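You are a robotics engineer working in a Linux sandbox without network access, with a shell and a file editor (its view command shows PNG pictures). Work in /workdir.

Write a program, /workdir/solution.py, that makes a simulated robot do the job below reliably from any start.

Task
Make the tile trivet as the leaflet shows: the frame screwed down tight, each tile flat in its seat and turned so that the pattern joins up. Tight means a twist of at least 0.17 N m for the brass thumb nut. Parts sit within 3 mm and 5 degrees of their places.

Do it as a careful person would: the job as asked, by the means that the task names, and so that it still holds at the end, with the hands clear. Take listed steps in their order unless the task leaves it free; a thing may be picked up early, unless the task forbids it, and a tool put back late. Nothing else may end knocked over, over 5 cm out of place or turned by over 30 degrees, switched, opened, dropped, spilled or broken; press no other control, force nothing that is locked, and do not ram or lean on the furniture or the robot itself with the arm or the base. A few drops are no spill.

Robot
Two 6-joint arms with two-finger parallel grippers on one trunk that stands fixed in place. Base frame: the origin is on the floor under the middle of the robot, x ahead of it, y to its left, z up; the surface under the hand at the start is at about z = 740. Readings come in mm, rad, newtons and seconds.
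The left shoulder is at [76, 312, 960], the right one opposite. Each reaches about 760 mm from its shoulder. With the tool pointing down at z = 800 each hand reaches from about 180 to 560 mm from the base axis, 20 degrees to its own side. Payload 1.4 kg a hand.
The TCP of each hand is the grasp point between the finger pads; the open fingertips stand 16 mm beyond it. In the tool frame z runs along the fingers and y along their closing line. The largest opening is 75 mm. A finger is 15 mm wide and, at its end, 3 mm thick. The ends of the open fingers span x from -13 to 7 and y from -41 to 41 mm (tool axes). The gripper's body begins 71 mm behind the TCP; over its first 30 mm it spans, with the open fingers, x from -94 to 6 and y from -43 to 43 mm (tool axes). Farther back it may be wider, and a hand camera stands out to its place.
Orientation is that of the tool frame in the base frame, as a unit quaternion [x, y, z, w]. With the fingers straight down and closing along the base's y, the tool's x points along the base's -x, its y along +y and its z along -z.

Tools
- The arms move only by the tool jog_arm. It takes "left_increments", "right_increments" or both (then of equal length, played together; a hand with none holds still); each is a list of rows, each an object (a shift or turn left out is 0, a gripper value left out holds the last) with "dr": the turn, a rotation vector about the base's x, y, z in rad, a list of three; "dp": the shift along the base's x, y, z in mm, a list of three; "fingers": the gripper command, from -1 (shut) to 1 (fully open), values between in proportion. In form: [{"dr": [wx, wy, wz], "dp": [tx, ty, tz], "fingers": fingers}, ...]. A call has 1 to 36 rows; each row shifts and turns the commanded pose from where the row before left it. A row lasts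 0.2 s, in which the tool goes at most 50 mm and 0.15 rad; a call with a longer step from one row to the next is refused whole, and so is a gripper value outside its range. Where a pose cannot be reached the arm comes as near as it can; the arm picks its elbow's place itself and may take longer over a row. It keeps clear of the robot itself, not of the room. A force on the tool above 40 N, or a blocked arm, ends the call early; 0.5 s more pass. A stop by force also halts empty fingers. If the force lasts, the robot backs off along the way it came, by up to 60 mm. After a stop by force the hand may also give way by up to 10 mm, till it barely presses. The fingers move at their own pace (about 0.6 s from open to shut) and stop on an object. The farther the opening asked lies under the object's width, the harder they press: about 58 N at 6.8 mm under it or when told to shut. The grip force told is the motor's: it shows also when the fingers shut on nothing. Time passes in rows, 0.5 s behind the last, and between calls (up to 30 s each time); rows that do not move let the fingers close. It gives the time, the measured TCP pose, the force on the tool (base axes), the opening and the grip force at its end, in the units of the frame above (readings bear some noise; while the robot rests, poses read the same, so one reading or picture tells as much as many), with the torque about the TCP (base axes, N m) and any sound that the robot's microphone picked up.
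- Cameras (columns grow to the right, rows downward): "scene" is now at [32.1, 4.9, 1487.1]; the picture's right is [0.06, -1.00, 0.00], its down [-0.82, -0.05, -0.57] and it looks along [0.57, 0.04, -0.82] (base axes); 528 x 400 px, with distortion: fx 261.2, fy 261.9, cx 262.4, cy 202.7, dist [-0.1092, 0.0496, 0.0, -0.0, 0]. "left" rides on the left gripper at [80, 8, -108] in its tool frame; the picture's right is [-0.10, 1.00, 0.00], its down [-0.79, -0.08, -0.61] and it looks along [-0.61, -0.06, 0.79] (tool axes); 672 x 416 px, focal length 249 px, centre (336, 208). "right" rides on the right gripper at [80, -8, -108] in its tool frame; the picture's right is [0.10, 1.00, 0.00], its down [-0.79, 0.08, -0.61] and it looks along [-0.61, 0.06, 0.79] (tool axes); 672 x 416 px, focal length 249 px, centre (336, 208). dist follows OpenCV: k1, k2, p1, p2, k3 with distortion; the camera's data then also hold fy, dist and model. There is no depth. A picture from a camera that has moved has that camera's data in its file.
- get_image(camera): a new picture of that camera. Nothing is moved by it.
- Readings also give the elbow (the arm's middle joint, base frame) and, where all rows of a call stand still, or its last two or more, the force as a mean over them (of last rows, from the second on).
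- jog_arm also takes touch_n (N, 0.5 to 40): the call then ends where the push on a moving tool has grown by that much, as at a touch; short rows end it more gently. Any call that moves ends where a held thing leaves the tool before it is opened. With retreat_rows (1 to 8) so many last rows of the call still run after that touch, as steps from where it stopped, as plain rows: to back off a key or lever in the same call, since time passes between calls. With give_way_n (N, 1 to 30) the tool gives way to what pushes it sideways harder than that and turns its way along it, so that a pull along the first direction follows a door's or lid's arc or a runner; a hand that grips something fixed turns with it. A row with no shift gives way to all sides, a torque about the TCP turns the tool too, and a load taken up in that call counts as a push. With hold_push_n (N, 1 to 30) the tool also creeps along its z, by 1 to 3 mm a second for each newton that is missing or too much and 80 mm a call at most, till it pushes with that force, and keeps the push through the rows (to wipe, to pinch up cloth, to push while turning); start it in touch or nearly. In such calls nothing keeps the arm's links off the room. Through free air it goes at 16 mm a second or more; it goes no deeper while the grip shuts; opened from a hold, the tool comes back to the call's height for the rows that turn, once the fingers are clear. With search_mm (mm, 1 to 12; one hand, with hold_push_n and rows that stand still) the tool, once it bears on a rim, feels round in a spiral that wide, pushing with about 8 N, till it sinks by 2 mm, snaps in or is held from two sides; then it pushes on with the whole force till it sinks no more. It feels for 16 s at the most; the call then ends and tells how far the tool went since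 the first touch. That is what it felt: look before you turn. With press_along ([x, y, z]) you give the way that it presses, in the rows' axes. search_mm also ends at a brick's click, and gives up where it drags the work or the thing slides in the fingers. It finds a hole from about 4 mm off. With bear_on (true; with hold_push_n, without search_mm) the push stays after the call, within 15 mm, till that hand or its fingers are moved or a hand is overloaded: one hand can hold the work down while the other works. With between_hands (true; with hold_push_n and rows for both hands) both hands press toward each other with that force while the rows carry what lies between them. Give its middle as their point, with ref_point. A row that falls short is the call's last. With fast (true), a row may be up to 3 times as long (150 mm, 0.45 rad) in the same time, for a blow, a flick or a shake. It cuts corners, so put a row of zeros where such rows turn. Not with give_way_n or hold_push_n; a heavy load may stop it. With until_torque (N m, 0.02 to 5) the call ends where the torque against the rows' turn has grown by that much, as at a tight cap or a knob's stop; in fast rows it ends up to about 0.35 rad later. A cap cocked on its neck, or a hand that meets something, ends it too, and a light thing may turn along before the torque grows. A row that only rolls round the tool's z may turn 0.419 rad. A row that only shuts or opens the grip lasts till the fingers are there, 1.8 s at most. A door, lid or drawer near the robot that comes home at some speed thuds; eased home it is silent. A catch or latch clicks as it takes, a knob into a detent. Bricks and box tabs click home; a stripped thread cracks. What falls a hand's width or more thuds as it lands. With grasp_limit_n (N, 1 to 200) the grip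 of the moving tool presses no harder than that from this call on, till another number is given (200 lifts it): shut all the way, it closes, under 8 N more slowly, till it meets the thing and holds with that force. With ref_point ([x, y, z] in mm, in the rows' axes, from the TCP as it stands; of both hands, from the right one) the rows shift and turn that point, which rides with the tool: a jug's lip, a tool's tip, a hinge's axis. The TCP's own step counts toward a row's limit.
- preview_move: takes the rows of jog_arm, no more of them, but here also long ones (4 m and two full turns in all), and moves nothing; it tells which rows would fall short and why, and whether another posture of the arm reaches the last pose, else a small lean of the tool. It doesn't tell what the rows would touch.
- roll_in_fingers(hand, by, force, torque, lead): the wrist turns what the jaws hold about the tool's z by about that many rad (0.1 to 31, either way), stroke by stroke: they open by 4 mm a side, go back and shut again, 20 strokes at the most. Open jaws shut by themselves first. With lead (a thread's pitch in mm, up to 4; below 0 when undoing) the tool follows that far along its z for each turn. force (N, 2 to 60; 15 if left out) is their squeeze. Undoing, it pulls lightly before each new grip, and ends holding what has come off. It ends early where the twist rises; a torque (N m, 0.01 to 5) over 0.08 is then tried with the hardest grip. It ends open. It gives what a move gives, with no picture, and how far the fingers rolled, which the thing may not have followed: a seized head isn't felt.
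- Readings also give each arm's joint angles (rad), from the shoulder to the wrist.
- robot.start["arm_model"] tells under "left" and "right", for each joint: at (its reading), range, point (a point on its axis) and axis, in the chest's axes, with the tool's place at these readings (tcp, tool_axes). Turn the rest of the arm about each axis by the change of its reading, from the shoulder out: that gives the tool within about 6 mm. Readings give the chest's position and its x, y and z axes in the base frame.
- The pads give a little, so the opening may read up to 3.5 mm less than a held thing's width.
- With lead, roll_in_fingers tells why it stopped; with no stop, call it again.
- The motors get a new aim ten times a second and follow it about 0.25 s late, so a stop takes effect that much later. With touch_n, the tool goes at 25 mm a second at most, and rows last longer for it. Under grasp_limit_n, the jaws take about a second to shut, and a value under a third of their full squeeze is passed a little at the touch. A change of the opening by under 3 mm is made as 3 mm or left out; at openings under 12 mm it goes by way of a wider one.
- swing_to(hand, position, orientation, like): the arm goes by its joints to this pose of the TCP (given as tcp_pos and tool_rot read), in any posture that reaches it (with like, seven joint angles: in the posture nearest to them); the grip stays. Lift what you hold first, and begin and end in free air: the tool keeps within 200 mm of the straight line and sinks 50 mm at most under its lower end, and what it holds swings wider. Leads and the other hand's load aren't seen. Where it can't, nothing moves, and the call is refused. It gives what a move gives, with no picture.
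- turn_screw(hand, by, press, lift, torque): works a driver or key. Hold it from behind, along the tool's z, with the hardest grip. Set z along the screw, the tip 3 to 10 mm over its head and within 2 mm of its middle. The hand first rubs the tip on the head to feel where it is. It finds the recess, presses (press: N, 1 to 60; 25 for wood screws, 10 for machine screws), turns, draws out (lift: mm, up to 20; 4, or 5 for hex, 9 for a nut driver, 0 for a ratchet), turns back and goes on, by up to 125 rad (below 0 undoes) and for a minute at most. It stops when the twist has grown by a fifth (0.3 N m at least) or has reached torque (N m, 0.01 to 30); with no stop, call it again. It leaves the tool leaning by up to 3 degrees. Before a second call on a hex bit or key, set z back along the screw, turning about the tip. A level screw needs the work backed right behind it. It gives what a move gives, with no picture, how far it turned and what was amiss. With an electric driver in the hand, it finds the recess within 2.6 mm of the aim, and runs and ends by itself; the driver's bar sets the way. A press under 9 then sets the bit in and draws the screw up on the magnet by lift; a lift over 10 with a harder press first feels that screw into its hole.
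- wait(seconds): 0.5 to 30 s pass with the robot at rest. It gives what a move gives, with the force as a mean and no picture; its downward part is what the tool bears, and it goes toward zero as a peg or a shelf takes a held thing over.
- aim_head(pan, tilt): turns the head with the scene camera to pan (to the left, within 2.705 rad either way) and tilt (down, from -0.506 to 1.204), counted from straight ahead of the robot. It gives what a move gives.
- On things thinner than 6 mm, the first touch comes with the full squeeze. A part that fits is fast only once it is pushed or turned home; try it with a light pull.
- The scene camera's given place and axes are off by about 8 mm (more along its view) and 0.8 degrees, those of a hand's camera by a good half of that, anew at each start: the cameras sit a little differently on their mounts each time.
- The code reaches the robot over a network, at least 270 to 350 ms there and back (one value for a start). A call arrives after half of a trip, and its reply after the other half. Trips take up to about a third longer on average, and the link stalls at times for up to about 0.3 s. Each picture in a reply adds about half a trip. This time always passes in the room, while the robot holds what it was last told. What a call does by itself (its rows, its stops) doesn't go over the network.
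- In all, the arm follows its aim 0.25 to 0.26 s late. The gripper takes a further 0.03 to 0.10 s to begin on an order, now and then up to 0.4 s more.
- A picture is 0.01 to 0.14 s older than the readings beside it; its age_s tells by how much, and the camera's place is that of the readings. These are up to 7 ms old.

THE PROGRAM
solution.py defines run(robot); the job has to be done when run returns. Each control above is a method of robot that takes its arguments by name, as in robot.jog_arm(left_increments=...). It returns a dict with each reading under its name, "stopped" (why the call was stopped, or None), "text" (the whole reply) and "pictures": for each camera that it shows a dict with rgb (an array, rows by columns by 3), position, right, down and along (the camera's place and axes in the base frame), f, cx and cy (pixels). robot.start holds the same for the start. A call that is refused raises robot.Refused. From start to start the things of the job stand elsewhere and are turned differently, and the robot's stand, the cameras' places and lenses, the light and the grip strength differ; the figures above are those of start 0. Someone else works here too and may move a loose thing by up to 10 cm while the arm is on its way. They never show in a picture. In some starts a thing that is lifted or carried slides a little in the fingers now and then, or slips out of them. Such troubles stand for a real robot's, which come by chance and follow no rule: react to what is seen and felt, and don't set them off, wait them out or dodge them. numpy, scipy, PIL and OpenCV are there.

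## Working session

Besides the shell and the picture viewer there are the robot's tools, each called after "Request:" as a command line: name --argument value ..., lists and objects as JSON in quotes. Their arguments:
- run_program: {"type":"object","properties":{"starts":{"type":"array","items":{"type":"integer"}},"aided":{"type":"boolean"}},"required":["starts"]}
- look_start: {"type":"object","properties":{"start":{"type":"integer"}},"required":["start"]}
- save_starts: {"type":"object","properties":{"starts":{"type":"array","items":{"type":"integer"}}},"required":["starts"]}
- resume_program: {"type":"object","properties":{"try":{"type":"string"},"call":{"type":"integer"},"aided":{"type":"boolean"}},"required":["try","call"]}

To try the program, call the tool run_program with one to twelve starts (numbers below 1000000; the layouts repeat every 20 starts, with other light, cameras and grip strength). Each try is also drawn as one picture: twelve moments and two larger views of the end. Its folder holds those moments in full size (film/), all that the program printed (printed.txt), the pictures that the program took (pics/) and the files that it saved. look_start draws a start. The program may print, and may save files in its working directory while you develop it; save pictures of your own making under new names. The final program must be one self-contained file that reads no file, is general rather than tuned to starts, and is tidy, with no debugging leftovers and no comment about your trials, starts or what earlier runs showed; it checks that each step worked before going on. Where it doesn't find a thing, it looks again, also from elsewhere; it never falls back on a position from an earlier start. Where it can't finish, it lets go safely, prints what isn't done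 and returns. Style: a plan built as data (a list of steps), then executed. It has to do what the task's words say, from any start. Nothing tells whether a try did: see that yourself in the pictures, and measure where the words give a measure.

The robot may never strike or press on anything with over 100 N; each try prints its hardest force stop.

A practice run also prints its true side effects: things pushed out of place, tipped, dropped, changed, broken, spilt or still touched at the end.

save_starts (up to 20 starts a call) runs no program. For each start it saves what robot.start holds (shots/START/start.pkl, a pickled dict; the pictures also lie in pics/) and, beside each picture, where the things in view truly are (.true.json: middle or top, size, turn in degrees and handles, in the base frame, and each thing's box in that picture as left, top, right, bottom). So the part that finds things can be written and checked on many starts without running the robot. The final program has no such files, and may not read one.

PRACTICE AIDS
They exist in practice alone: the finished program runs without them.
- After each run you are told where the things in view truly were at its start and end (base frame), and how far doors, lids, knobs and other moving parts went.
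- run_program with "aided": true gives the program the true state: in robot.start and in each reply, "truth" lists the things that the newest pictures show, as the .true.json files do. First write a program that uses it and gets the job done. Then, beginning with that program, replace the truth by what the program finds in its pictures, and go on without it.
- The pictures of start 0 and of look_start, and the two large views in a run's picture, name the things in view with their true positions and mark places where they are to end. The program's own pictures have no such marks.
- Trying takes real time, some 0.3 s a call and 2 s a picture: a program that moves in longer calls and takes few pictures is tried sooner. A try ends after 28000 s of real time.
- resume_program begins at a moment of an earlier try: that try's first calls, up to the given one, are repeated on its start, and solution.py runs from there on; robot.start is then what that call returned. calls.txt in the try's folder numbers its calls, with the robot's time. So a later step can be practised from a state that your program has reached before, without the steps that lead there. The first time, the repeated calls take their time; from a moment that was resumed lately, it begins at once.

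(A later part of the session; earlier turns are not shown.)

```bash
cd /workdir && cat src/i_eyes.py src/e_spot.py
```

```text
# ---------------------------------------------------------------- keeping track of the bench

PARTS_LOW, PARTS_HIGH = np.array([190.0, -700.0]), np.array([790.0, 680.0])  # where loose parts are looked for
MAT_FACES = box(MAT_X, MAT_Y, (TABLE_Z - BOARD_Z, MAT_Z - BOARD_Z), MAT)
LEAST_SCORE = {MIDDLE_TILE: 0.2, EDGE_TILE: 0.2, CORNER_TILE: 0.3, LIGHT_RAIL: 0.3, DARK_RAIL: 0.3, NUT: 0.2}
SURE_SCORE = 0.5
LOOKOUTS = [(x, y, BOARD_Z) for y in (-450, -200, 50, 300) for x in (380, 600)]
VIEWPOINTS = ((0, 20, 80, 125), (0, 12, 0, 85), (50, 22, 4, 85), (45, 42, -6, 80), (0, 42, -30, 70), (-45, 42, -6, 80), (-50, 22, 4, 85))
SIDE_REST = 82 * DEG  # the tilt of a nut that has fallen over
SWAYS = {NUT: np.array([0.1, 0.1, 0.01]), LIGHT_RAIL: np.array([1, 0.4, 1]), DARK_RAIL: np.array([1, 0.4, 1])}  # against a tile's


def apart(a, b):
    return norm(a[:2, 3] - b[:2, 3])


def toppled(T, azimuth, tilt):
    """A pose at the place of T whose foot has tipped up toward the azimuth."""
    return pose(T[:3, 3]) @ turn(z=azimuth) @ turn(y=-tilt)


def overlap(a, b):
    """Whether two parts are too close to lie side by side, seen from above."""
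    def spine(part):
        reach = (part.kind.size[0] - part.kind.size[1]) / 2
        return apply(part.T, np.outer(np.linspace(-reach, reach, 19), [1, 0, 0]))[:, :2]

    nearest = np.linalg.norm(spine(a)[:, None] - spine(b), axis=2).min()
    return nearest < 0.42 * (a.kind.size[1] + b.kind.size[1])


def clash(new, known):
    """Whether something that looks like a part is rather a known part, seen again or mistaken."""
    if new.kind is NUT and known.kind in TILES:
        return np.abs(apply(inv(known.T), new.T[:3, 3])[:2]).max() < known.kind.size[0] / 2 + 4
    if not overlap(new, known):
        return False
    if not (new.astray or known.astray):
        return True
    if new.kind in RAILS and known.kind in RAILS:
        return abs(wrap(yaw_of(new.T) - yaw_of(known.T), np.pi)) < 8 * DEG
    if new.kind is NUT:
        return known.kind not in RAILS
    return known.kind in TILES and apart(new.T, known.T) < 12


def best_fit(fits, enough=0.75):
    """The first of the fits that is good enough; a later one has to be clearly better to count."""
    best = None
    for found in fits:
        if best is None or found.agree > best.agree + 0.04:
            best = found
        if best.agree >= enough:
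            break
    return best


class Bench:
    """What is known of the base and the parts, and the looking that keeps it up to date."""

    def __init__(self, robot):
        self.robot = robot
        self.hands = [Hand(robot, name) for name in SIDE]
        self.board, self.scene_camera = None, None
        self.parts, self.surveyed = [], False
        self.mistaken = []  # parts that a close look did not confirm

    def loose(self, kind=None):
        return [part for part in self.parts if not part.seat and kind in (None, part.kind)]

    def fitted(self, without=None):
        return [part for part in self.parts if part.seat and part is not without]

    def obstacles(self, *without):
        return Obstacles(fixture_boxes(self.board) + [part_box(part) for part in self.parts if part not in without])

    def give_room(self, hand):
        for other in self.hands:
            if other is not hand:
                other.park()

    # ------------------------------------------------------------ from above

    def scene_view(self):
        self.give_room(None)
        return make_view(self.robot.get_image(camera="scene")["pictures"]["scene"])

    def find_board(self):
        """Finds the base from above; its known height then corrects the place of the scene camera."""
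        for pan, tilt in (None, None), (0, 0.95), (0.3, 1.05), (-0.3, 1.05):
            if pan is not None:
                self.robot.aim_head(pan=pan, tilt=tilt)
            view = self.scene_view()
            score, T = spot(view, view.camera, BOARD, BOARD_Z, PARTS_LOW, PARTS_HIGH, 1)[0]
            if score > 0.4:
                break
        else:
            raise Trouble("the base is not to be seen")
        expected = inv(view.camera) @ T
        found = fit(view, expected, BOARD.faces + MAT_FACES, prior_in(expected, (9, 9, 9), (0.8, 0.8, 3)), COARSE, background=WOOD)
        log("board", score, T[:3, 3], found.agree, (view.camera @ found.T)[:3, 3])  # DEV
        seen = view.camera @ found.T
        self.board = pose((*seen[:2, 3], BOARD_Z)) @ turn(z=yaw_of(seen))
        self.scene_camera = self.board @ inv(found.T)
        self.hands[0].parking = self.board[1, 3] + WALL_Y - 110

    def follow_board(self, view):
        """Takes note if the base has slid over the table with its mat."""
        expected = inv(view.camera) @ self.board
        faces = self.assembly() + MAT_FACES
        found = fit(view, expected, faces, prior_in(expected, (15, 15, 0.1), (0.02, 0.02, 3)), COARSE, background=WOOD)
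        change = view.camera @ found.T @ inv(self.board)
        log("  board moved", show(gap(view.camera @ found.T, self.board)), round(found.agree, 2))  # DEV
        if found.agree > 0.5 and apart(change @ self.board, self.board) > 3:
            self.board = change @ self.board
            for part in self.fitted():
                part.T = change @ part.T

    def before_leaflet(self, T):
        """Whether a place is short of the leaflet, whose drawings may pass for parts."""
        return (inv(self.board) @ T)[0, 3] < MAT_X[1] + 5

    def add_parts(self, view, before, trusted):
        """Adds the likeliest of the missing parts in a picture; before is what was believed of them."""
        eye = view.camera[:3, 3]
        for kind, least in LEAST_SCORE.items():
            missing = kind.count - sum(part.kind is kind for part in self.parts)
            if not missing:
                continue
            top, ranked = MAT_Z + kind.size[2] + 7 * (kind in RAILS) - 2, []
            for score, T in spot(view, view.camera, kind, top, PARTS_LOW, PARTS_HIGH, 30):
                flat = self.lying_flat(kind, T)
                flat[:2, 3] += (T[:2, 3] - eye[:2]) * (T[2, 3] - flat[2, 3]) / (eye[2] - top)
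                part = Part(kind, flat)
                former = min((old for old in before if old.kind is kind), key=lambda old: apart(old.T, flat), default=None)
                if former and apart(former.T, flat) < (150 if former.astray else 25):
                    part.failures, part.astray = former.failures, former.astray
                score *= 0.5 ** sum(old.kind is kind and apart(old.T, flat) < 15 for old in self.mistaken)
                if score > least and self.before_leaflet(flat):
                    ranked.append((score * (0.8 if any(overlap(part, other) for other in self.parts) else 1), part))
            for score, part in sorted(ranked, key=lambda pair: -pair[0])[:kind.count + 8]:
                if missing and not any(clash(part, other) for other in self.parts) and trusted(score, part):
                    self.parts.append(part)
                    missing -= 1
                    log("  found", kind.name, round(score, 2), part.T[:3, 3], round(yaw_of(part.T) / DEG), "astray" * part.astray)  # DEV

    def search_at(self, point, before):
        """Looks round a point with the nearer hand's camera, and adds the missing parts that it shows clearly."""
        hand = self.nearer_hand(point)
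        view = self.overlook(hand, point, 0, 10, 70, 90)
        log("SEARCH", point)  # DEV

        def confirmed(score, part):
            found = self.see_any_way(hand, view, part, part.T)
            part.T = view.camera @ found.T
            return self.credit(hand, view, part, found) > 0.64

        self.add_parts(view, before, confirmed)

    def survey(self):
        """Looks over the table for the parts that are not fitted yet.

        Once a part has been lost, a faint likeness in a new place only counts if the hands find nothing better.
        """
        if self.surveyed:
            return
        view, before = self.scene_view(), self.loose()
        view.camera = self.scene_camera
        self.follow_board(view)
        self.parts = self.fitted()
        lost = [part for part in before if part.astray or any(old.T is part.T for old in self.mistaken)]
        known = [part for part in before if part not in lost]
        self.add_parts(view, before, lambda score, part: not lost or score > SURE_SCORE
                       or any(old.kind is part.kind and apart(old.T, part.T) < 25 for old in known))
        for point in [(*part.T[:2, 3], BOARD_Z) for part in lost] + [self.board[:3, 3]] + LOOKOUTS:
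            if len(self.parts) < len(SEATS):
                self.search_at(point, before)
        self.add_parts(view, before, lambda score, part: True)
        self.surveyed = True

    # ------------------------------------------------------------ from close by

    def nearer_hand(self, point):
        return min(self.hands, key=lambda hand: span(hand.name, point))

    def overlook(self, hand, point, swing, lean, away, height):
        """A wide view of a point from before it, swung round and leaning by so many degrees."""
        toward = bearing(hand.name, point)
        for back in sorted(range(away - 200, away + 340, 20), key=lambda back: abs(back - away - 5)):
            tip = apply(pose(point) @ turn(z=toward), (-back, 0, height))
            goal = hand_pose(tip, toward + swing * DEG, lean * DEG)
            if hand.margin(goal) > 0.12:
                break
        else:
            raise Trouble(f"the {hand.name} hand finds no place to look from")
        self.give_room(hand)
        hand.travel(goal, FULL_OPENING)
        return hand.look()

    def calibrate(self, hand):
        """Shows a hand's camera the base from several sides and learns the arm's errors from that."""
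        hand.find_mount()
        mount = hand.mount
        for swing, lean, away, height in VIEWPOINTS:
            view = self.overlook(hand, self.board[:3, 3], swing, lean, away, height)
            guess = search(view, inv(hand.tool @ mount) @ self.board, BOARD.faces, 64, 4, np.array([-4, 0, 4]) * DEG)
            found = fit(view, guess, BOARD.faces, loose_prior(20, 4), ((4, 5), (2, 6), (2, 4)) + FINE)
            log("cal", hand.name, swing, lean, round(found.agree, 2), found.count, show(gap(hand.tool @ mount @ found.T, self.board)))  # DEV
            if found.agree > 0.7:
                hand.sightings.append((hand.q, found))
                mount = hand.calibrate(self.board)
        log("calibration", hand.calibration * np.r_[np.full(8, 1000), 1, 1, 1], show(gap(mount, hand.mount)))  # DEV
        if len(hand.sightings) < 4:
            raise Trouble(f"the {hand.name} camera does not show the base clearly")
        hand.mount = mount

    def assembly(self, without=None):
        """The faces of the base with the rails and tiles on it."""
        parts = [part for part in self.fitted(without) if part.kind is not NUT]
        return BOARD.faces + [face for part in parts for face in placed(inv(self.board) @ part.T, part.kind.faces)]

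    def board_for(self, hand):
        return self.board if hand.board is None else hand.board

    def see_board(self, hand, view, loose=(), without=None):
        """The base's pose as this hand sees it now; loose are (pose, faces) pairs that lie in front of it."""
        expected, guess = inv(view.camera) @ self.board, inv(view.camera) @ self.board_for(hand)
        faces = self.assembly(without)
        nuts = [(inv(self.board) @ part.T, NUT.faces) for part in self.fitted(without) if part.kind is NUT]

        def fitted_from(start, prior, passes):
            return fit(view, start, faces, prior, passes, loose, [(start @ T, shape) for T, shape in nuts], expected=expected, lowest=-2.5)

        found = fitted_from(guess, loose_prior(3, 0.5), COARSE)
        if found.agree < 0.55:
            log("  board again", round(found.agree, 2))  # DEV
            again = fitted_from(search(view, expected, faces, 24, 2), loose_prior(5, 1), ((4, 4),) + COARSE)
            found = max(found, again, key=lambda f: f.agree)
        trace(hand, view, "board", found)  # DEV
        if found.agree < 0.45:
            raise Trouble("the base is not where it was")
        hand.board = view.camera @ found.T
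        return hand.board

    def surroundings(self, hand, view, part):
        """What may hide a part in a view: the base, the mat and the other fitted parts."""
        board = inv(view.camera) @ self.board_for(hand)
        return [(board, BOARD.faces + MAT_FACES)] + [(board @ inv(self.board) @ other.T, other.kind.faces) for other in self.fitted(part)]

    def see_part(self, hand, view, part, T, mm, degrees, passes=COARSE, shifted=False, depth=np.inf, shadowed=False):
        """Fits a part that is expected at T, so exactly along and about its axes, and in its distance.

        Shifted, it may be some way off; shadowed, a tile's lower edges are left out.
        """
        kind, guess = part.kind, inv(view.camera) @ T
        start = guess
        if shifted:
            spins = (0,) if kind is NUT else np.array([-1, 0, 1]) * (2 if kind in RAILS else 9) * DEG
            start = search(view, guess, kind.faces, 30, 2, spins)
        ray = np.r_[guess[:3, 3], 0, 0, 0] / norm(guess[:3, 3])
        prior = prior_in(guess, mm, degrees) + np.outer(ray, ray) / depth ** 2
        return fit(view, start, kind.faces, prior, passes, self.surroundings(hand, view, part), background=WOOD, expected=guess,
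                   lowest=-3.5 if shadowed and kind in TILES else -np.inf)

    def see_held(self, hand, view, anew=False):
        """Measures how the held part lies in the fingers; a small part's distance is only doubted once it has shifted."""
        part, T = hand.held, hand.tool @ hand.hold
        sway = SWAYS[NUT] if part.kind is NUT else np.ones(3)
        found, steady = None, False
        if not anew and part.kind not in RAILS:
            found = self.see_part(hand, view, part, T, (1, 1, 1), 0.7 * sway, FINE, depth=0.02, shadowed=True)
            change = gap(view.camera @ found.T, T)
            steady = found.agree > 0.3 and norm(change[:3]) < 0.8 and norm(change[3:]) < 1.5 * DEG
        if not steady or found.agree < 0.5:
            trials = (1.5, 2, FINE, False), (4, 6, COARSE, False), (6, 10, COARSE, True)
            depth = np.inf if part.kind is not NUT else 0.5 if anew else 1.5
            free = best_fit(self.see_part(hand, view, part, T, [mm] * 3, degrees * sway, passes, shifted, depth, not anew)
                            for mm, degrees, passes, shifted in trials)
            log("  held anew" if anew else "  held free", round(free.agree, 2), found and round(found.agree, 2), show(gap(hand.mount @ free.T, hand.hold))) if found or anew else 0  # DEV
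            if not steady or free.agree > found.agree + 0.1:
                found, steady = free, False
        trace(hand, view, "held", found)  # DEV
        if not steady and (found.agree < 0.45 or abs((hand.mount @ found.T)[1, 3] - hand.hold[1, 3]) > 5):
            raise Trouble(f"the {part.kind.name} is not to be seen in the fingers")
        hand.hold = hand.mount @ found.T

    def level_under(self, points):
        """The height of the table, the mat, the rack or the trivet at these points."""
        x, y, _ = apply(inv(self.board), points).T
        level = np.where((MAT_X[0] < x) & (x < MAT_X[1]) & (MAT_Y[0] < y) & (y < MAT_Y[1]), MAT_Z, TABLE_Z)
        for low, high in BATTENS_X:
            level[(low < x) & (x < high) & (BATTENS_Y[0] < y) & (y < BATTENS_Y[1])] = BATTEN_TOP
        level[np.maximum(abs(x), abs(y)) < BOARD_HALF] = BOARD_Z
        for part in self.fitted():
            half = np.array(part.kind.size) / 2
            inside = (np.abs(apply(inv(part.T), points)[:, :2]) < half[:2]).all(1)
            level[inside] = np.maximum(level[inside], part.T[2, 3] + half[2])
        return level

    def resting(self, kind, T):
        """A loose part's pose, raised or lowered to where it touches what is under it."""
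        points = apply(T, surface_of(kind))
        return shift(z=(self.level_under(points) - points[:, 2]).max()) @ T

    def lying_flat(self, kind, T):
        """The pose of a part at about T if it lies flat; a nut may do so on its side or its head."""
        if kind is NUT and T[2, 2] < 0.6:
            return self.resting(kind, toppled(T, np.arctan2(-T[1, 2], -T[0, 2]), SIDE_REST if on_side(T) else np.pi))
        flat = pose(T[:3, 3]) @ turn(z=yaw_of(T))
        if kind in RAILS:
            return self.resting(kind, flat)
        return shift(z=self.level_under(T[None, :3, 3])[0] + kind.size[2] / 2 - T[2, 3]) @ flat

    def fits_from(self, hand, view, part, start, level=False, shifts=(False, True)):
        """Fits of a loose part that begin at a pose; level, it is taken to keep that pose's tilt and height."""
        sway = SWAYS.get(part.kind, np.ones(3))
        mm, degrees = ((8, 8, 2.5), sway * (0.7, 0.7, 8)) if level else ((8, 8, 4), sway * 8)
        if on_side(start):
            mm, degrees = (3, 8, 8), (8, 1, 0.1)
        return (self.see_part(hand, view, part, start, mm, degrees, shifted=shifted) for shifted in shifts)

    def see_lying(self, hand, view, part, T):
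        """Fits a loose part near T, as it was believed to lie or flat."""
        flat = self.lying_flat(part.kind, T)
        starts = [(T, False)] if T[2, 2] > 0.6 and (tilt_of(T) > 3 * DEG or part.astray) else []
        starts += [(flat, True), (flat, False)]
        return best_fit((found for start, level in starts for found in self.fits_from(hand, view, part, start, level)), 0.88)

    def see_any_way(self, hand, view, part, T):
        """Like see_lying, but a part that has gone astray may lie aslant, and a nut may have fallen over."""
        kind, found = part.kind, self.see_lying(hand, view, part, T)
        if kind is NUT:
            rating, enough = functools.partial(nut_likeness, view, others=self.surroundings(hand, view, part)), 1.2
            ways = [(0, 0), (0, np.pi)] + [(azimuth, SIDE_REST) for azimuth in np.arange(16) * np.pi / 8]
            starts = [self.lying_flat(kind, toppled(T, *way)) for way in ways]
        else:
            rating, enough = (lambda found: found.agree), 0.85 * part.astray
            slants = np.array([(0, 0, 0), (1, 0, 0), (-1, 0, 0), (0, 1, 0), (0, -1, 0)]) * SWAYS.get(kind, 1) * 16 * DEG
            starts = [self.resting(kind, self.lying_flat(kind, T) @ turn(*slant)) for slant in slants]
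        if rating(found) >= enough:
            return found
        other = max((other for start in starts for other in self.fits_from(hand, view, part, start, shifts=(True,))), key=rating)
        log("  odd", round(rating(found), 2), round(rating(other), 2), round(tilt_of(view.camera @ other.T) / DEG))  # DEV
        return other if rating(other) > rating(found) + 0.08 else found

    def credit(self, hand, view, part, found):
        """How surely a fit shows a loose part: a nut's outline fits many things, and it may be another's."""
        seen = Part(part.kind, view.camera @ found.T, astray=part.astray)
        if any(clash(seen, other) for other in self.parts if other is not part and (other.seat or other.kind is part.kind)):
            return 0.0
        if part.kind is NUT:
            likeness = nut_likeness(view, found, self.surroundings(hand, view, part))
            return float(np.clip((found.agree + likeness) / 2 - 0.25, found.agree - 0.22, found.agree))
        return found.agree

    def inspect(self, hand, part):
        """Looks at a loose part from close by, and round about if it is not there."""
        view, kind, middle = hand.look(), part.kind, part.T[:3, 3]
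        credit = functools.partial(self.credit, hand, view, part)
        found = self.see_any_way(hand, view, part, part.T)
        if credit(found) < 0.62:
            log("  part again", round(found.agree, 2), round(credit(found), 2))  # DEV
            spots = spot(view, view.camera, kind, middle[2] + kind.size[2] / 2, middle[:2] - 170, middle[:2] + 170, 5)
            others = [self.see_any_way(hand, view, part, T) for score, T in spots if score > 0.15 and self.before_leaflet(T)]
            found = max([found] + [other for other in others if credit(other) > max(0.62, credit(found) + 0.04)], key=credit)
        trace(hand, view, "part", found)  # DEV
        if credit(found) < 0.53:
            self.mistaken.append(Part(kind, part.T))
            raise Lost(f"the {kind.name} is not where it was")
        part.T = nearest_twin(kind, view.camera @ found.T, part.T)

    def follow_part(self, hand, part):
        """Looks at a part that the fingers are closing in on; a poor view of it changes nothing."""
        view = hand.look()
        found = self.see_lying(hand, view, part, part.T)
        trace(hand, view, "part", found)  # DEV
        T = nearest_twin(part.kind, view.camera @ found.T, part.T)
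        change = gap(T, part.T)
        if found.agree < 0.3 or found.agree > 0.55 and (norm(change[:3]) > 12 or norm(change[3:]) > 30 * DEG):
            raise Trouble(f"the {part.kind.name} has been moved")
        if found.agree > 0.55:
            part.T = T

# ---------------------------------------------------------------- finding things anywhere in a picture

SURROUND = (160, 150, 140)  # between the mat's grey and the table's wood


def tones(rgb, blur):
    return opponent(np.log(rgb + 25), blur) * np.float32([0.7, 1, 1.5])


def from_above(view, camera, z, low, high, step):
    """The picture laid out on the level z: x runs down the rows, y along the columns."""
    x, y = (np.arange(a, b, step) for a, b in zip(low, high))
    points = apply(inv(camera), np.stack(np.broadcast_arrays(x[:, None], y, z), -1))
    pixels = view.project(points).astype(np.float32)
    clear = cv2.remap(view.clear.astype(np.uint8), pixels, None, cv2.INTER_NEAREST) * (points[..., 2] > 20)
    return cv2.remap(view.rgb, pixels, None, cv2.INTER_LINEAR), clear > 0


@functools.cache
def templates(kind, step, border=6.0):
    """A thing from straight above at many turns: turn, tones, its own mask and that with a border."""
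    reach = int((np.hypot(*kind.size[:2]) / 2 + 2 * border) / step)
    height, size = 5000.0, 2 * reach + 1
    K = np.array([[height / step, 0, reach], [0, height / step, reach], [0, 0, 1]])
    camera = pose((0, 0, height), [[0, 1, 0], [1, 0, 0], [0, 0, -1]])
    view = View(None, K, camera, np.ones((size, size), bool))
    angles = np.arange(0, kind.period - 1e-6, (4 if kind in RAILS else 15) * DEG)
    made = []
    for angle in np.arange(-20, 21, 4) * DEG if kind is BOARD else angles:
        drawn, _, owner = render(view, [(inv(camera) @ turn(z=angle), kind.faces)], 3, SURROUND)
        outside = cv2.distanceTransform((owner[1::3, 1::3] < 0).astype(np.uint8), cv2.DIST_L2, 3) * step
        made.append((angle, tones(drawn, 1.1), np.float32(outside == 0), np.float32(outside <= border)))
    return made


def edge_strength(rgb, blur):
    image = opponent(np.log(rgb + 25), blur) * np.float32([0.6, 1, 1])
    energy = sum((cv2.Sobel(image, cv2.CV_32F, *order, scale=0.125) ** 2).sum(2) for order in ((1, 0), (0, 1)))
    return np.sqrt(energy / (energy + 0.06 ** 2))


def nut_likeness(view, found, others):
    """How well a nut's rims and hole are where a fit has them: its outline is much the same from either end."""
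    part = view.crop(*extent(view, found.T, NUT.faces, 6))
    marked = [Face(face.points, face.normal, np.full(3, 120 + 70 * round(face.normal[2]))) for face in NUT.faces[:-1]]
    marked.append(Face(NUT.faces[-1].points, NUT.faces[-1].normal, np.full(3, 255)))
    drawn, _, owner = render(part, [(found.T, marked)] + others, 3, (0, 0, 0))
    drawn *= cv2.resize(np.float32(owner == 0), drawn.shape[1::-1], interpolation=cv2.INTER_AREA)[..., None]
    body = np.uint8(owner[1::3, 1::3] == 0)
    near, inside = ((change(body, np.ones((3, 3))) > 0) & part.clear for change in (cv2.dilate, cv2.erode))
    if inside.sum() < 30:
        return 0.0
    rims = np.corrcoef(edge_strength(drawn, 0.8)[near], edge_strength(part.rgb, 0.6)[near])[0, 1]
    red = part.rgb[inside][:, 0]
    hole = np.mean(red < 0.55 * np.percentile(red, 25)) - np.mean(drawn[inside][:, 0] > 230)
    return float(np.nan_to_num(rims)) + 0.6 * found.agree - 5 * min(abs(hole), 0.05)


def spot(view, camera, kind, z, low, high, count):
    """The likeliest places of a thing whose top is near the level z, as (score, pose) pairs."""
    step = 4.0 if kind is BOARD else 3.0 if kind in RAILS else 2.0
    rgb, clear = from_above(view, camera, z, low, high, step)
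    seen = tones(rgb, 0.7)
    channels = cv2.split(seen)
    squares, hidden = (seen ** 2).sum(2), 1 - clear.astype(np.float32)
    best, best_angle = np.zeros((2,) + clear.shape, np.float32)

    def total(image, kernel):
        return cv2.filter2D(image, -1, kernel, borderType=cv2.BORDER_REPLICATE)

    for angle, model, body, mask in templates(kind, step):
        area = mask.sum()
        pattern = (model - (model * mask[..., None]).sum((0, 1)) / area) * mask[..., None]
        own = (pattern ** 2).sum()
        dot = sum(total(a, b) for a, b in zip(channels, cv2.split(pattern)))
        power = total(squares, mask) - (total(seen, mask) ** 2).sum(2) / area
        hue = (total(seen, body) - (model * body[..., None]).sum((0, 1)) * np.float32([1, 0.88, 0.7])) / body.sum()
        score = dot / np.sqrt(own * (np.maximum(power, 0) + 0.15 * own))
        score *= np.exp(-((hue / np.float32([0.8, 0.4, 0.4])) ** 2).sum(2)) * (1 - total(hidden, mask) / area)
        best_angle[score > best] = angle
        best = np.maximum(best, score)
    found = []
    for _ in range(count):
        row, col = np.unravel_index(best.argmax(), best.shape)
        T = shift(low[0] + row * step, low[1] + col * step, z - kind.size[2] / 2) @ turn(z=best_angle[row, col])
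        found.append((float(best[row, col]), T))
        cv2.circle(best, (int(col), int(row)), int(0.9 * kind.size[1] / step), 0.0, -1)
    return found
```

View /workdir/runs/033_start76/film.png

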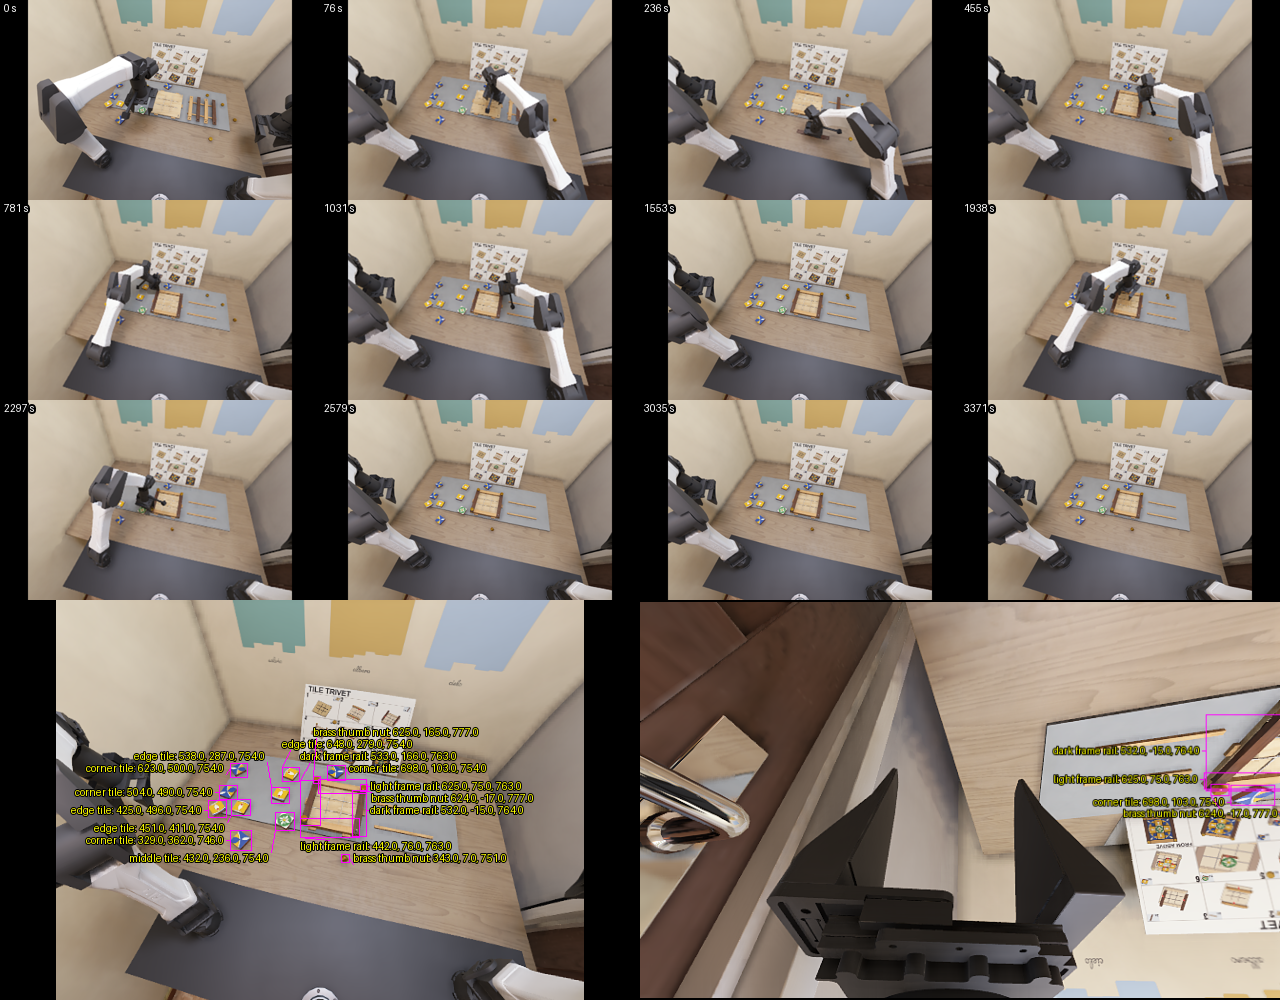

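```bash
cd /workdir && awk '$1>=762 && $1<=905' runs/033_start76/log.txt | cut -c1-170 | head -190
```

```text
 762  1516 CHECKPOINT 762 tighten the far right nut
 762  1516 TAKE thumb nut right lean33 side0 az0 tip[-1.6  0.  -2.5] final cost3.8
 764  1522   with right lean33 side0 az0 tip[-1.6  0.  -2.5] final cost3.8 [609.2 -333.3 753.8 | -0.0 -0.0 0.0] 
 766  1525   tip off [-0.0 2.7 2.4 | -0.1 0.2 0.2]
 768  1527   tip off [-0.6 0.5 18.9 | -0.1 0.2 0.1]
 770  1530   tip off [0.5 0.1 -1.2 | -0.1 0.1 0.1]
 773  1533   tip off [0.9 -0.4 -0.7 | -0.3 -0.1 0.1]
 774  1536   closed 22.4 50.9
 776  1538   held anew 1.0 None [0.6 0.1 -0.5 | 0.0 -0.1 -0.0]
 776  1538   hold off [1.0 0.1 -1.6 | -0.1 0.0 0.2] 22.4
 776  1538 INSERT near left nut drop 0 slant 0.0
 777  1542 STOPPED stopped in row 11 (right hand): the held thing left the tool; the commanded pose is now the measured one
 777  1542 TROUBLE put on the near left nut : the right arm was stopped in row 11 (right hand): the held thing left the tool; the commanded pose is now the measured one 
 780  1546 DROPPED thumb nut [ 599.6 -137.4  826.7]
 783  1552   board moved [0.6 0.2 -0.0 | -0.0 -0.0 -0.0] 0.91
 783  1552   found middle tile 0.55 [430.9 235.4 754. ] 75 
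 783  1552   found edge tile 0.65 [420.9 494.7 754. ] -135 
 783  1552   found edge tile 0.63 [446.8 408.9 754. ] 0 
 783  1552   found edge tile 0.62 [534.6 283.3 754. ] -180 
 783  1552   found edge tile 0.57 [644.3 279.3 754. ] 75 
 783  1552   found corner tile 0.58 [324.5 360.8 746. ] -105 
 783  1552   found corner tile 0.55 [696.1 103.8 754. ] -120 
 783  1552   found corner tile 0.54 [500.7 486.7 754. ] 75 
 783  1552   found corner tile 0.48 [620.3 498.7 754. ] 45 
 783  1552   found thumb nut 0.57 [ 668.2 -213.3  756. ] 0 
 783  1552   found thumb nut 0.52 [ 648.2 -217.3  756. ] 0 
 783  1552 TAKE thumb nut right lean44 side0 az15 tip[-0.1  0.  -2.5] final cost4.6
 785  1568   odd 0.78 1.21 178
 785  1568   part again 0.84 0.0
 785  1568   odd 0.69 1.2 178
 785  1568   odd 0.75 1.2 178
 785  1568   odd 0.1 0.32 180
 785  1568 TROUBLE put on the near left nut : the thumb nut is not where it was 
 794  1589   board moved [0.6 0.3 -0.0 | 0.0 -0.0 -0.0] 0.91
 794  1589   found middle tile 0.55 [430.9 235.4 754. ] 75 
 794  1589   found edge tile 0.65 [420.9 494.7 754. ] -135 
 794  1589   found edge tile 0.63 [446.8 408.9 754. ] 0 
 794  1589   found edge tile 0.62 [534.6 283.3 754. ] -180 
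 794  1589   found edge tile 0.58 [644.3 279.3 754. ] 75 
 794  1589   found corner tile 0.58 [324.5 360.8 746. ] -105 
 794  1589   found corner tile 0.56 [696.1 103.8 754. ] -120 
 794  1589   found corner tile 0.54 [500.7 486.7 754. ] 75 
 794  1589   found corner tile 0.48 [620.3 498.7 754. ] 45 
 794  1589   found thumb nut 0.5 [ 648.2 -217.3  756. ] 0 
 796  1603 SEARCH (np.float64(668.1854383214053), np.float64(-213.33704646265016), 757.0)
 796  1603   odd 0.53 0.57 83
 796  1603   odd 0.22 0.57 180
 796  1603   odd -0.08 0.24 82
 796  1603   odd 0.54 0.0 2
 796  1603   odd 0.0 0.0 0
 796  1603   odd -0.07 0.25 82
 799  1621 SEARCH [530.6  74.7 757. ]
 799  1621   odd 0.37 0.43 180
 799  1621   odd 0.0 0.0 1
 799  1621   odd 0.0 0.0 0
 802  1633 SEARCH (380, -450, 757.0)
 802  1633   odd 0.81 1.12 82
 802  1633   found thumb nut 0.61 [ 630.9 -234.   761.3] 19 
 802  1633 TAKE thumb nut right lean33 side0 az30 tip[-1.6  0.  -2.5] final cost4.9
 804  1646   odd 0.5 1.23 179
 804  1646   part again 0.87 0.0
 804  1646   odd 0.62 1.23 179
 804  1646   odd 0.83 1.3 179
 804  1646 TROUBLE put on the near left nut : the thumb nut is not where it was 
 812  1664   board moved [0.6 0.2 -0.0 | -0.0 -0.0 -0.0] 0.91
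 812  1664   found middle tile 0.56 [430.9 235.4 754. ] 75 
 812  1664   found edge tile 0.66 [420.9 494.7 754. ] -135 
 812  1664   found edge tile 0.63 [446.8 408.9 754. ] 0 
 812  1664   found edge tile 0.62 [534.6 283.3 754. ] -180 
 812  1664   found edge tile 0.57 [644.3 279.3 754. ] 75 
 812  1664   found corner tile 0.58 [324.5 360.8 746. ] -105 
 812  1664   found corner tile 0.56 [696.1 103.8 754. ] -120 
 812  1664   found corner tile 0.54 [500.7 486.7 754. ] 75 
 812  1664   found corner tile 0.48 [620.3 498.7 754. ] 45 
 814  1677 SEARCH (np.float64(648.2415151124103), np.float64(-217.32583110444915), 757.0)
 814  1677   odd 0.48 0.93 180
 814  1677   found thumb nut 0.6 [ 646.4 -226.5  757. ] 3 
 814  1677   odd 0.43 0.42 82
 814  1677   odd 0.5 0.33 82
 814  1677   odd 0.53 0.0 2
 814  1677   odd 0.47 0.5 82
 814  1677   odd -0.08 0.29 82
 814  1677   odd 0.0 0.0 0
 814  1677   odd -0.13 0.28 82
 817  1697 SEARCH [530.6  74.7 757. ]
 817  1697   odd -0.08 0.59 83
 817  1697   odd 0.0 0.0 1
 817  1697   odd 0.0 0.0 0
 820  1709 SEARCH (380, -450, 757.0)
 820  1709   odd 0.92 1.05 82
 822  1716 SEARCH (600, -450, 757.0)
 822  1716   odd 0.55 1.22 180
 824  1724 SEARCH (380, -200, 757.0)
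 824  1724   odd 0.26 0.38 82
 824  1724   odd 0.29 0.37 0
 824  1724   odd 0.5 0.3 82
 826  1733 SEARCH (600, -200, 757.0)
 826  1733   odd 0.36 0.51 180
 826  1733   odd 0.13 0.34 82
 826  1733   odd 1.03 0.64 82
 826  1733   found thumb nut 0.29 [ 673.6 -218.5  752.5] 0 
 826  1733 TAKE thumb nut right lean44 side0 az15 tip[-0.1  0.  -2.5] final cost4.6
 828  1747   odd 0.76 1.17 178
 828  1747   part again 0.76 0.0
 828  1747   odd 0.66 1.19 178
 828  1747   odd 0.75 1.15 178
 828  1747 TROUBLE put on the near left nut : the thumb nut is not where it was 
 836  1764   board moved [0.6 0.2 -0.0 | -0.0 -0.0 -0.0] 0.91
 836  1764   found middle tile 0.55 [430.9 235.4 754. ] 75 
 836  1764   found edge tile 0.65 [420.9 494.7 754. ] -135 
 836  1764   found edge tile 0.63 [446.8 408.9 754. ] 0 
 836  1764   found edge tile 0.62 [534.6 283.3 754. ] -180 
 836  1764   found edge tile 0.58 [644.3 279.3 754. ] 75 
 836  1764   found corner tile 0.58 [324.5 360.8 746. ] -105 
 836  1764   found corner tile 0.56 [696.1 103.8 754. ] -120 
 836  1764   found corner tile 0.54 [500.7 486.7 754. ] 75 
 836  1764   found corner tile 0.48 [620.3 498.7 754. ] 45 
 836  1764   found thumb nut 0.26 [ 648.2 -217.3  756. ] 0 
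 838  1778 SEARCH (np.float64(673.5562726084114), np.float64(-218.49124066616764), 757.0)
 838  1778   odd 0.32 0.35 82
 838  1778   odd 0.57 0.48 83
 838  1778   odd -0.03 0.32 82
 838  1778   odd 0.7 0.0 2
 838  1778   odd 0.0 0.0 0
 838  1778   odd -0.03 0.31 82
 841  1795 SEARCH [530.6  74.7 757. ]
 841  1795   odd -0.05 0.33 82
 841  1795   odd 0.0 0.0 0
 841  1795   odd 0.0 0.0 0
 844  1807 SEARCH (380, -450, 757.0)
 844  1807   odd 0.77 1.04 180
 844  1807   found thumb nut 0.63 [ 633.3 -232.8  759. ] -111 
 844  1807 TAKE thumb nut right lean44 side0 az45 tip[-0.1  0.  -2.5] final cost4.7
 846  1820   odd 0.77 1.32 179
 846  1820   part again 0.87 0.0
 846  1820   odd 0.95 1.3 179
 846  1820   odd 0.2 0.62 82
 846  1820   odd 0.38 0.36 82
 846  1820   odd 0.29 0.37 82
 846  1820 TROUBLE put on the near left nut : the thumb nut is not where it was 
 854  1840   board moved [0.6 0.3 -0.0 | 0.0 -0.0 -0.0] 0.91
 854  1840   found middle tile 0.55 [430.9 235.4 754. ] 75 
 854  1840   found edge tile 0.66 [420.9 494.7 754. ] -135 
 854  1840   found edge tile 0.63 [446.8 408.9 754. ] 0 
 854  1840   found edge tile 0.62 [534.6 283.3 754. ] -180 
 854  1840   found edge tile 0.58 [644.3 279.3 754. ] 75 
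 854  1840   found corner tile 0.58 [324.5 360.8 746. ] -105 
 854  1840   found corner tile 0.55 [696.1 103.8 754. ] -120 
 854  1840   found corner tile 0.54 [500.7 486.7 754. ] 75 
 854  1840   found corner tile 0.48 [620.3 498.7 754. ] 45 
 856  1854 SEARCH (np.float64(648.2415151124103), np.float64(-217.32583110444915), 757.0)
 856  1854   odd 0.5 1.06 180
 856  1854   found thumb nut 0.59 [ 647.6 -226.6  755.7] -31 
 856  1854   odd 0.49 0.26 83
 856  1854   odd 0.32 0.51 180
 856  1854   odd 0.38 0.0 2
 856  1854   odd -0.12 0.3 81
 856  1854   odd 0.0 0.0 1
 856  1854   odd -0.11 0.23 82
 859  1873 SEARCH [530.6  74.7 757. ]
 859  1873   odd -0.16 0.37 82
 859  1873   odd 0.0 0.0 1
 859  1873   odd 0.0 0.0 0
 862  1884 SEARCH (380, -450, 757.0)
 862  1884   odd 0.85 1.02 180
 864  1892 SEARCH (600, -450, 757.0)
 864  1892   odd 0.42 0.52 179
 866  1899 SEARCH (380, -200, 757.0)
 866  1899   odd 0.68 0.68 0
 866  1899   odd 0.47 0.46 82
 866  1899   odd 0.47 0.38 82
 866  1899   odd 0.33 0.37 82
 868  1910 SEARCH (600, -200, 757.0)
 868  1910   odd 0.44 0.64 180
 868  1910   odd 0.31 0.26 82
 868  1910   odd 0.48 0.8 82
 868  1910   odd 0.0 0.22 82
 868  1910   odd -0.1 0.24 82
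 868  1910   odd -0.13 0.4 82
 868  1910   odd 0.0 0.0 1
 871  1929 SEARCH (380, 50, 757.0)
 871  1929   odd 0.0 0.0 0
 871  1929   odd 0.38 0.7 82
 871  1929   odd 0.87 0.78 0
 873  1938 SEARCH (600, 50, 757.0)
 873  1938   odd 0.0 0.0 1
 873  1938   odd 0.0 0.0 0
 873  1938   odd 0.42 1.0 82
 875  1948 SEARCH (380, 300, 757.0)
 875  1948   odd 0.14 0.37 82
```

```bash
cd /workdir && cat zz.py off.py | head -120; cat src/d_models.py
```

```text
# zz.py what half size cols RUN:n,n RUN:n ...  : zooms from several runs in one picture
import os
exec(open('off.py').read())
what=sys.argv[1].split(','); half=float(sys.argv[2]); size=int(sys.argv[3]); cols=int(sys.argv[4]); ims=[]
for a in sys.argv[5:]:
    name,ns=a.split(':'); r=Run(name); ns=ns.split(',')
    for t in r.traces:
        if t['what'] in what and str(t['n']) in ns:
            v=r.view(t['n'],t); c=v.project(t['T'][:3,3]); h=half*249/t['T'][2,3]; k=size/2/h
            M=np.array([[k,0,size/2-k*c[0]],[0,k,size/2-k*c[1]]]); im=cv2.warpAffine(v.rgb,M,(size,size),flags=cv2.INTER_LANCZOS4)
            im=np.ascontiguousarray((255*(im.clip(0,255)/255)**.75)[...,::-1].astype(np.uint8))
            if os.environ.get('PTS') and t['px'] is not None:
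                for p,hh in zip(t['px'].astype(float),t['hits']): cv2.circle(im,tuple(int(x) for x in M@[*p,1]),1,(0,220,0) if hh else (0,0,255),-1)
            cv2.putText(im,f"{name.split('start')[1]}:{t['n']} {t['agree']:.2f}",(3,14),0,.5,(0,0,255),1); ims.append(im)
while len(ims)%cols: ims.append(ims[0]*0)
cv2.imwrite('v/o.png',np.vstack([np.hstack(ims[i:i+cols]) for i in range(0,len(ims),cols)]))
# offline access to a run's pictures
exec(open('/workdir/hdr.py').read())
import glob
class Run:
    def __init__(s,name):
        s.d=d=glob.glob(f'/workdir/runs/{name}')[0]; s.R=R=pickle.load(open(d+'/rec.pkl','rb'))
        files=sorted((f for f in glob.glob(d+'/pics/*.png') if not f.split('/')[-1].startswith('000')),key=lambda f:int(f.split('/')[-1].split('_')[0]))
        s.calls=[c for c in R['calls'] if isinstance(c[2],dict)]
        ns=[i+1 for i,c in enumerate(s.calls) if c[0]=='get_image']; s.F=dict(zip(ns,files[len(files)-len(ns):])); s.traces=R['traces']
    def view(s,n,t=None):
        c=s.calls[n-1]; p=dict(c[2]['pictures'][c[1]['camera']]); p['rgb']=cv2.imread(s.F[n])[...,::-1]
        v=make_view(p)
        t=t or next((t for t in s.traces if t['n']==n),None)
        if t:
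            v.camera=t['camera']; v.clear[BODY_ROW:]=False; fingers=np.zeros(v.clear.shape,np.uint8)
            for points in finger_points(t['opening']):
                cv2.fillConvexPoly(fingers,np.int32(np.rint(cv2.convexHull(np.float32(v.project(apply(inv(t['mount']),points)))))),1)
            v.clear&=cv2.dilate(fingers,np.ones((3,3)))==0
        return v
    def at(s,n): return {t['what']:t for t in s.traces if t['n']==n}

# ---------------------------------------------------------------- what the things look like (mm)

PLYWOOD, RIB, STEEL = (222, 200, 150), (200, 195, 190), (185, 185, 195)
PINE, WALNUT, BRASS, RUBBER = (215, 170, 110), (118, 74, 64), (140, 100, 25), (35, 32, 32)
WHITE, YELLOW, BLUE = (230, 230, 228), (225, 185, 35), (45, 70, 160)
GREEN, RED, CLAY = (65, 135, 80), (185, 65, 45), (135, 65, 40)

TABLE_Z, MAT_Z, BOARD_Z = 740.0, 748.0, 757.0
BOARD_HALF, PITCH, RIB_HEIGHT = 103.0, 53.2, 2.8
STUD, STUD_HEIGHT = 91.0, 21.0
MAT_X, MAT_Y = (-121, 200), (-444, 444)  # from the base's middle, as are the two battens of the rack
BATTENS_X, BATTENS_Y, BATTEN_TOP = ((-55, -45), (45, 55)), (-354, -150), 755.0
WALL_Y = 585.0  # the wall at the table's left end, less some room
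SIGNS = list(itertools.product((-1, 1), repeat=2))


def board_faces():
    """The base in its jig, with the origin in the middle of its top."""
    half, low = BOARD_HALF, MAT_Z - BOARD_Z
    faces = box((-half, half), (-half, half), (low, 0), PLYWOOD, side_shade=0.5)
    for s in (-1, 1):
        across, along = (s * PITCH / 2 - 0.9, s * PITCH / 2 + 0.9), (-71.5, 71.5)
        faces += box(across, along, (0, RIB_HEIGHT), RIB, side_shade=0.4)
        faces += box(along, across, (0, RIB_HEIGHT), RIB, side_shade=0.4)
        faces += box((-14, 14), (s * half, s * (half + 9.5)), (low, low + 6), PINE)
    for a, b in SIGNS:
        faces += lathe(a * STUD, b * STUD, [(2.9, 0), (2.9, STUD_HEIGHT - 1.5), (2.1, STUD_HEIGHT)], STEEL, 12, side_shade=0.8)
        faces += box((a * half, a * (half + 9.5)), (b * 46, b * 74), (low, low + 6), PINE)
    return faces


def rail_faces(colour, lap):
    faces = box((-78.35, 78.35), (-12, 12), (-5.1, 5.3), colour)
    for s in (-1, 1):
        faces += box((s * 78.35, s * BOARD_HALF), (-12, 12), lap, colour)
        faces.append(Face(circle(s * STUD, 0, lap[1] + 0.05, 3.6), np.array([0, 0, 1.0]), np.float32(colour) * 0.3))
    return faces


def nut_faces():
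    faces = lathe(0, 0, [(11.75, -3), (11.75, 7.2), (11, 8)], BRASS, 24, side_shade=1)
    faces += lathe(0, 0, [(7.4, -8), (7.4, -3)], BRASS, side_shade=1)
    return faces + [Face(circle(0, 0, -8.05, 3.1), np.array([0, 0, -1.0]), np.float32(RUBBER))]


def tile_glaze(name, per_mm=8):
    """A tile's pattern as a bitmap, and where that lies. Outward is +x, for a corner tile +x +y."""
    image = np.zeros((52 * per_mm, 52 * per_mm, 3), np.uint8)

    def fill(outline, colour, drawn_round):
        points = [np.int32(np.rint(((outline[:, :2] + 26) * per_mm - 0.5) * 16))]
        cv2.fillPoly(image, points, colour, cv2.LINE_AA, 4)
        if drawn_round:
            cv2.polylines(image, points, True, (90, 80, 60), 1, cv2.LINE_AA, 4)

    def disc(centre, radius, colour, drawn_round=False):
        fill(circle(*centre, 0, radius, 180), colour, drawn_round)

    def leaf(centre, angle, first, last, width, colour):
        t = np.linspace(0, 1, 40)
        half = np.c_[first + (last - first) * t, width * np.sin(np.pi * t), 0 * t]
        fill(apply(shift(*centre) @ turn(z=angle), np.r_[half, half[::-1] * [1, -1, 1]]), colour, True)

    if name == "middle tile":
        image[:] = WHITE
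        disc((0, 0), 24.6, GREEN)
        for quarter in np.arange(4) * np.pi / 2:
            leaf((0, 0), quarter, 3.5, 22.1, 4.2, WHITE)
            leaf((0, 0), quarter + np.pi / 4, 5, 17.7, 2.55, WHITE)
        disc((0, 0), 4.5, YELLOW)
    else:
        hub = (-52, -52 if name == "corner tile" else 0)
        image[:] = BLUE
        for radius, colour in ((74.9, WHITE), (71.3, YELLOW), (32.7, WHITE)):
            disc(hub, radius, colour, radius < 74)
        if name == "edge tile":
            leaf((0, 0), 0, -18.8, 17.1, 8.2, WHITE)
            disc((8.5, 0), 3.9, RED)
        else:
            leaf(hub, np.pi / 4, 36.7, 73.1, 12, BLUE)
            leaf(hub, np.pi / 4, 78.2, 107.2, 5.8, WHITE)
    return image, shift(0.5 / per_mm - 26, 0.5 / per_mm - 26, 6) @ np.diag([1 / per_mm, 1 / per_mm, 1, 1])


def tile_faces(name):
    cut = 1.5 if name == "middle tile" else 0
    corners = {(a * x, b * y, z) for a, b in SIGNS for x, y in ((25, 25 - cut), (25 - cut, 25)) for z in (-5.55, 6)}
    return hull_faces(sorted(corners), CLAY, texture=tile_glaze(name))


def finger_points(opening):
    """For each finger the corners of its lower and of its upper half, in the tool's frame."""
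    sections = [(16, -5, 0, 1.92, 1.92), (-12.9, -31.5, 0.73, 3, 7.36), (-57, -69.4, 2.85, 10, 25.76)]
    rings = [np.array([[far, inner, z], [far, thin, z], [6, thick, z], [6, inner, z]]) for z, far, inner, thin, thick in sections]
    return [(np.r_[a, b] + [0, opening / 2, 0]) * [1, s, 1] for s in (-1, 1) for a, b in zip(rings, rings[1:])]


def finger_faces(opening):
    return [face for points in finger_points(opening) for face in hull_faces(points, RUBBER, side_shade=1)]


@dataclass(eq=False)
class Kind:
    """A kind of part, with the origin in its middle; it looks the same when turned by period."""
    name: str
    size: tuple
    period: float
    faces: list
    count: int


LIGHT_RAIL = Kind("light rail", (206, 24, 11), np.pi, rail_faces(PINE, (-5.1, 0)), 2)
DARK_RAIL = Kind("dark rail", (206, 24, 11), np.pi, rail_faces(WALNUT, (0.1, 5.3)), 2)
NUT = Kind("thumb nut", (24, 24, 16), 15 * DEG, nut_faces(), 4)
MIDDLE_TILE = Kind("middle tile", (50, 50, 12), np.pi / 2, tile_faces("middle tile"), 1)
EDGE_TILE = Kind("edge tile", (50, 50, 12), 2 * np.pi, tile_faces("edge tile"), 4)
CORNER_TILE = Kind("corner tile", (50, 50, 12), 2 * np.pi, tile_faces("corner tile"), 4)
RAILS, TILES = (LIGHT_RAIL, DARK_RAIL), (MIDDLE_TILE, EDGE_TILE, CORNER_TILE)
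BOARD = Kind("base", (206, 206, 0), 0, board_faces(), 1)
```

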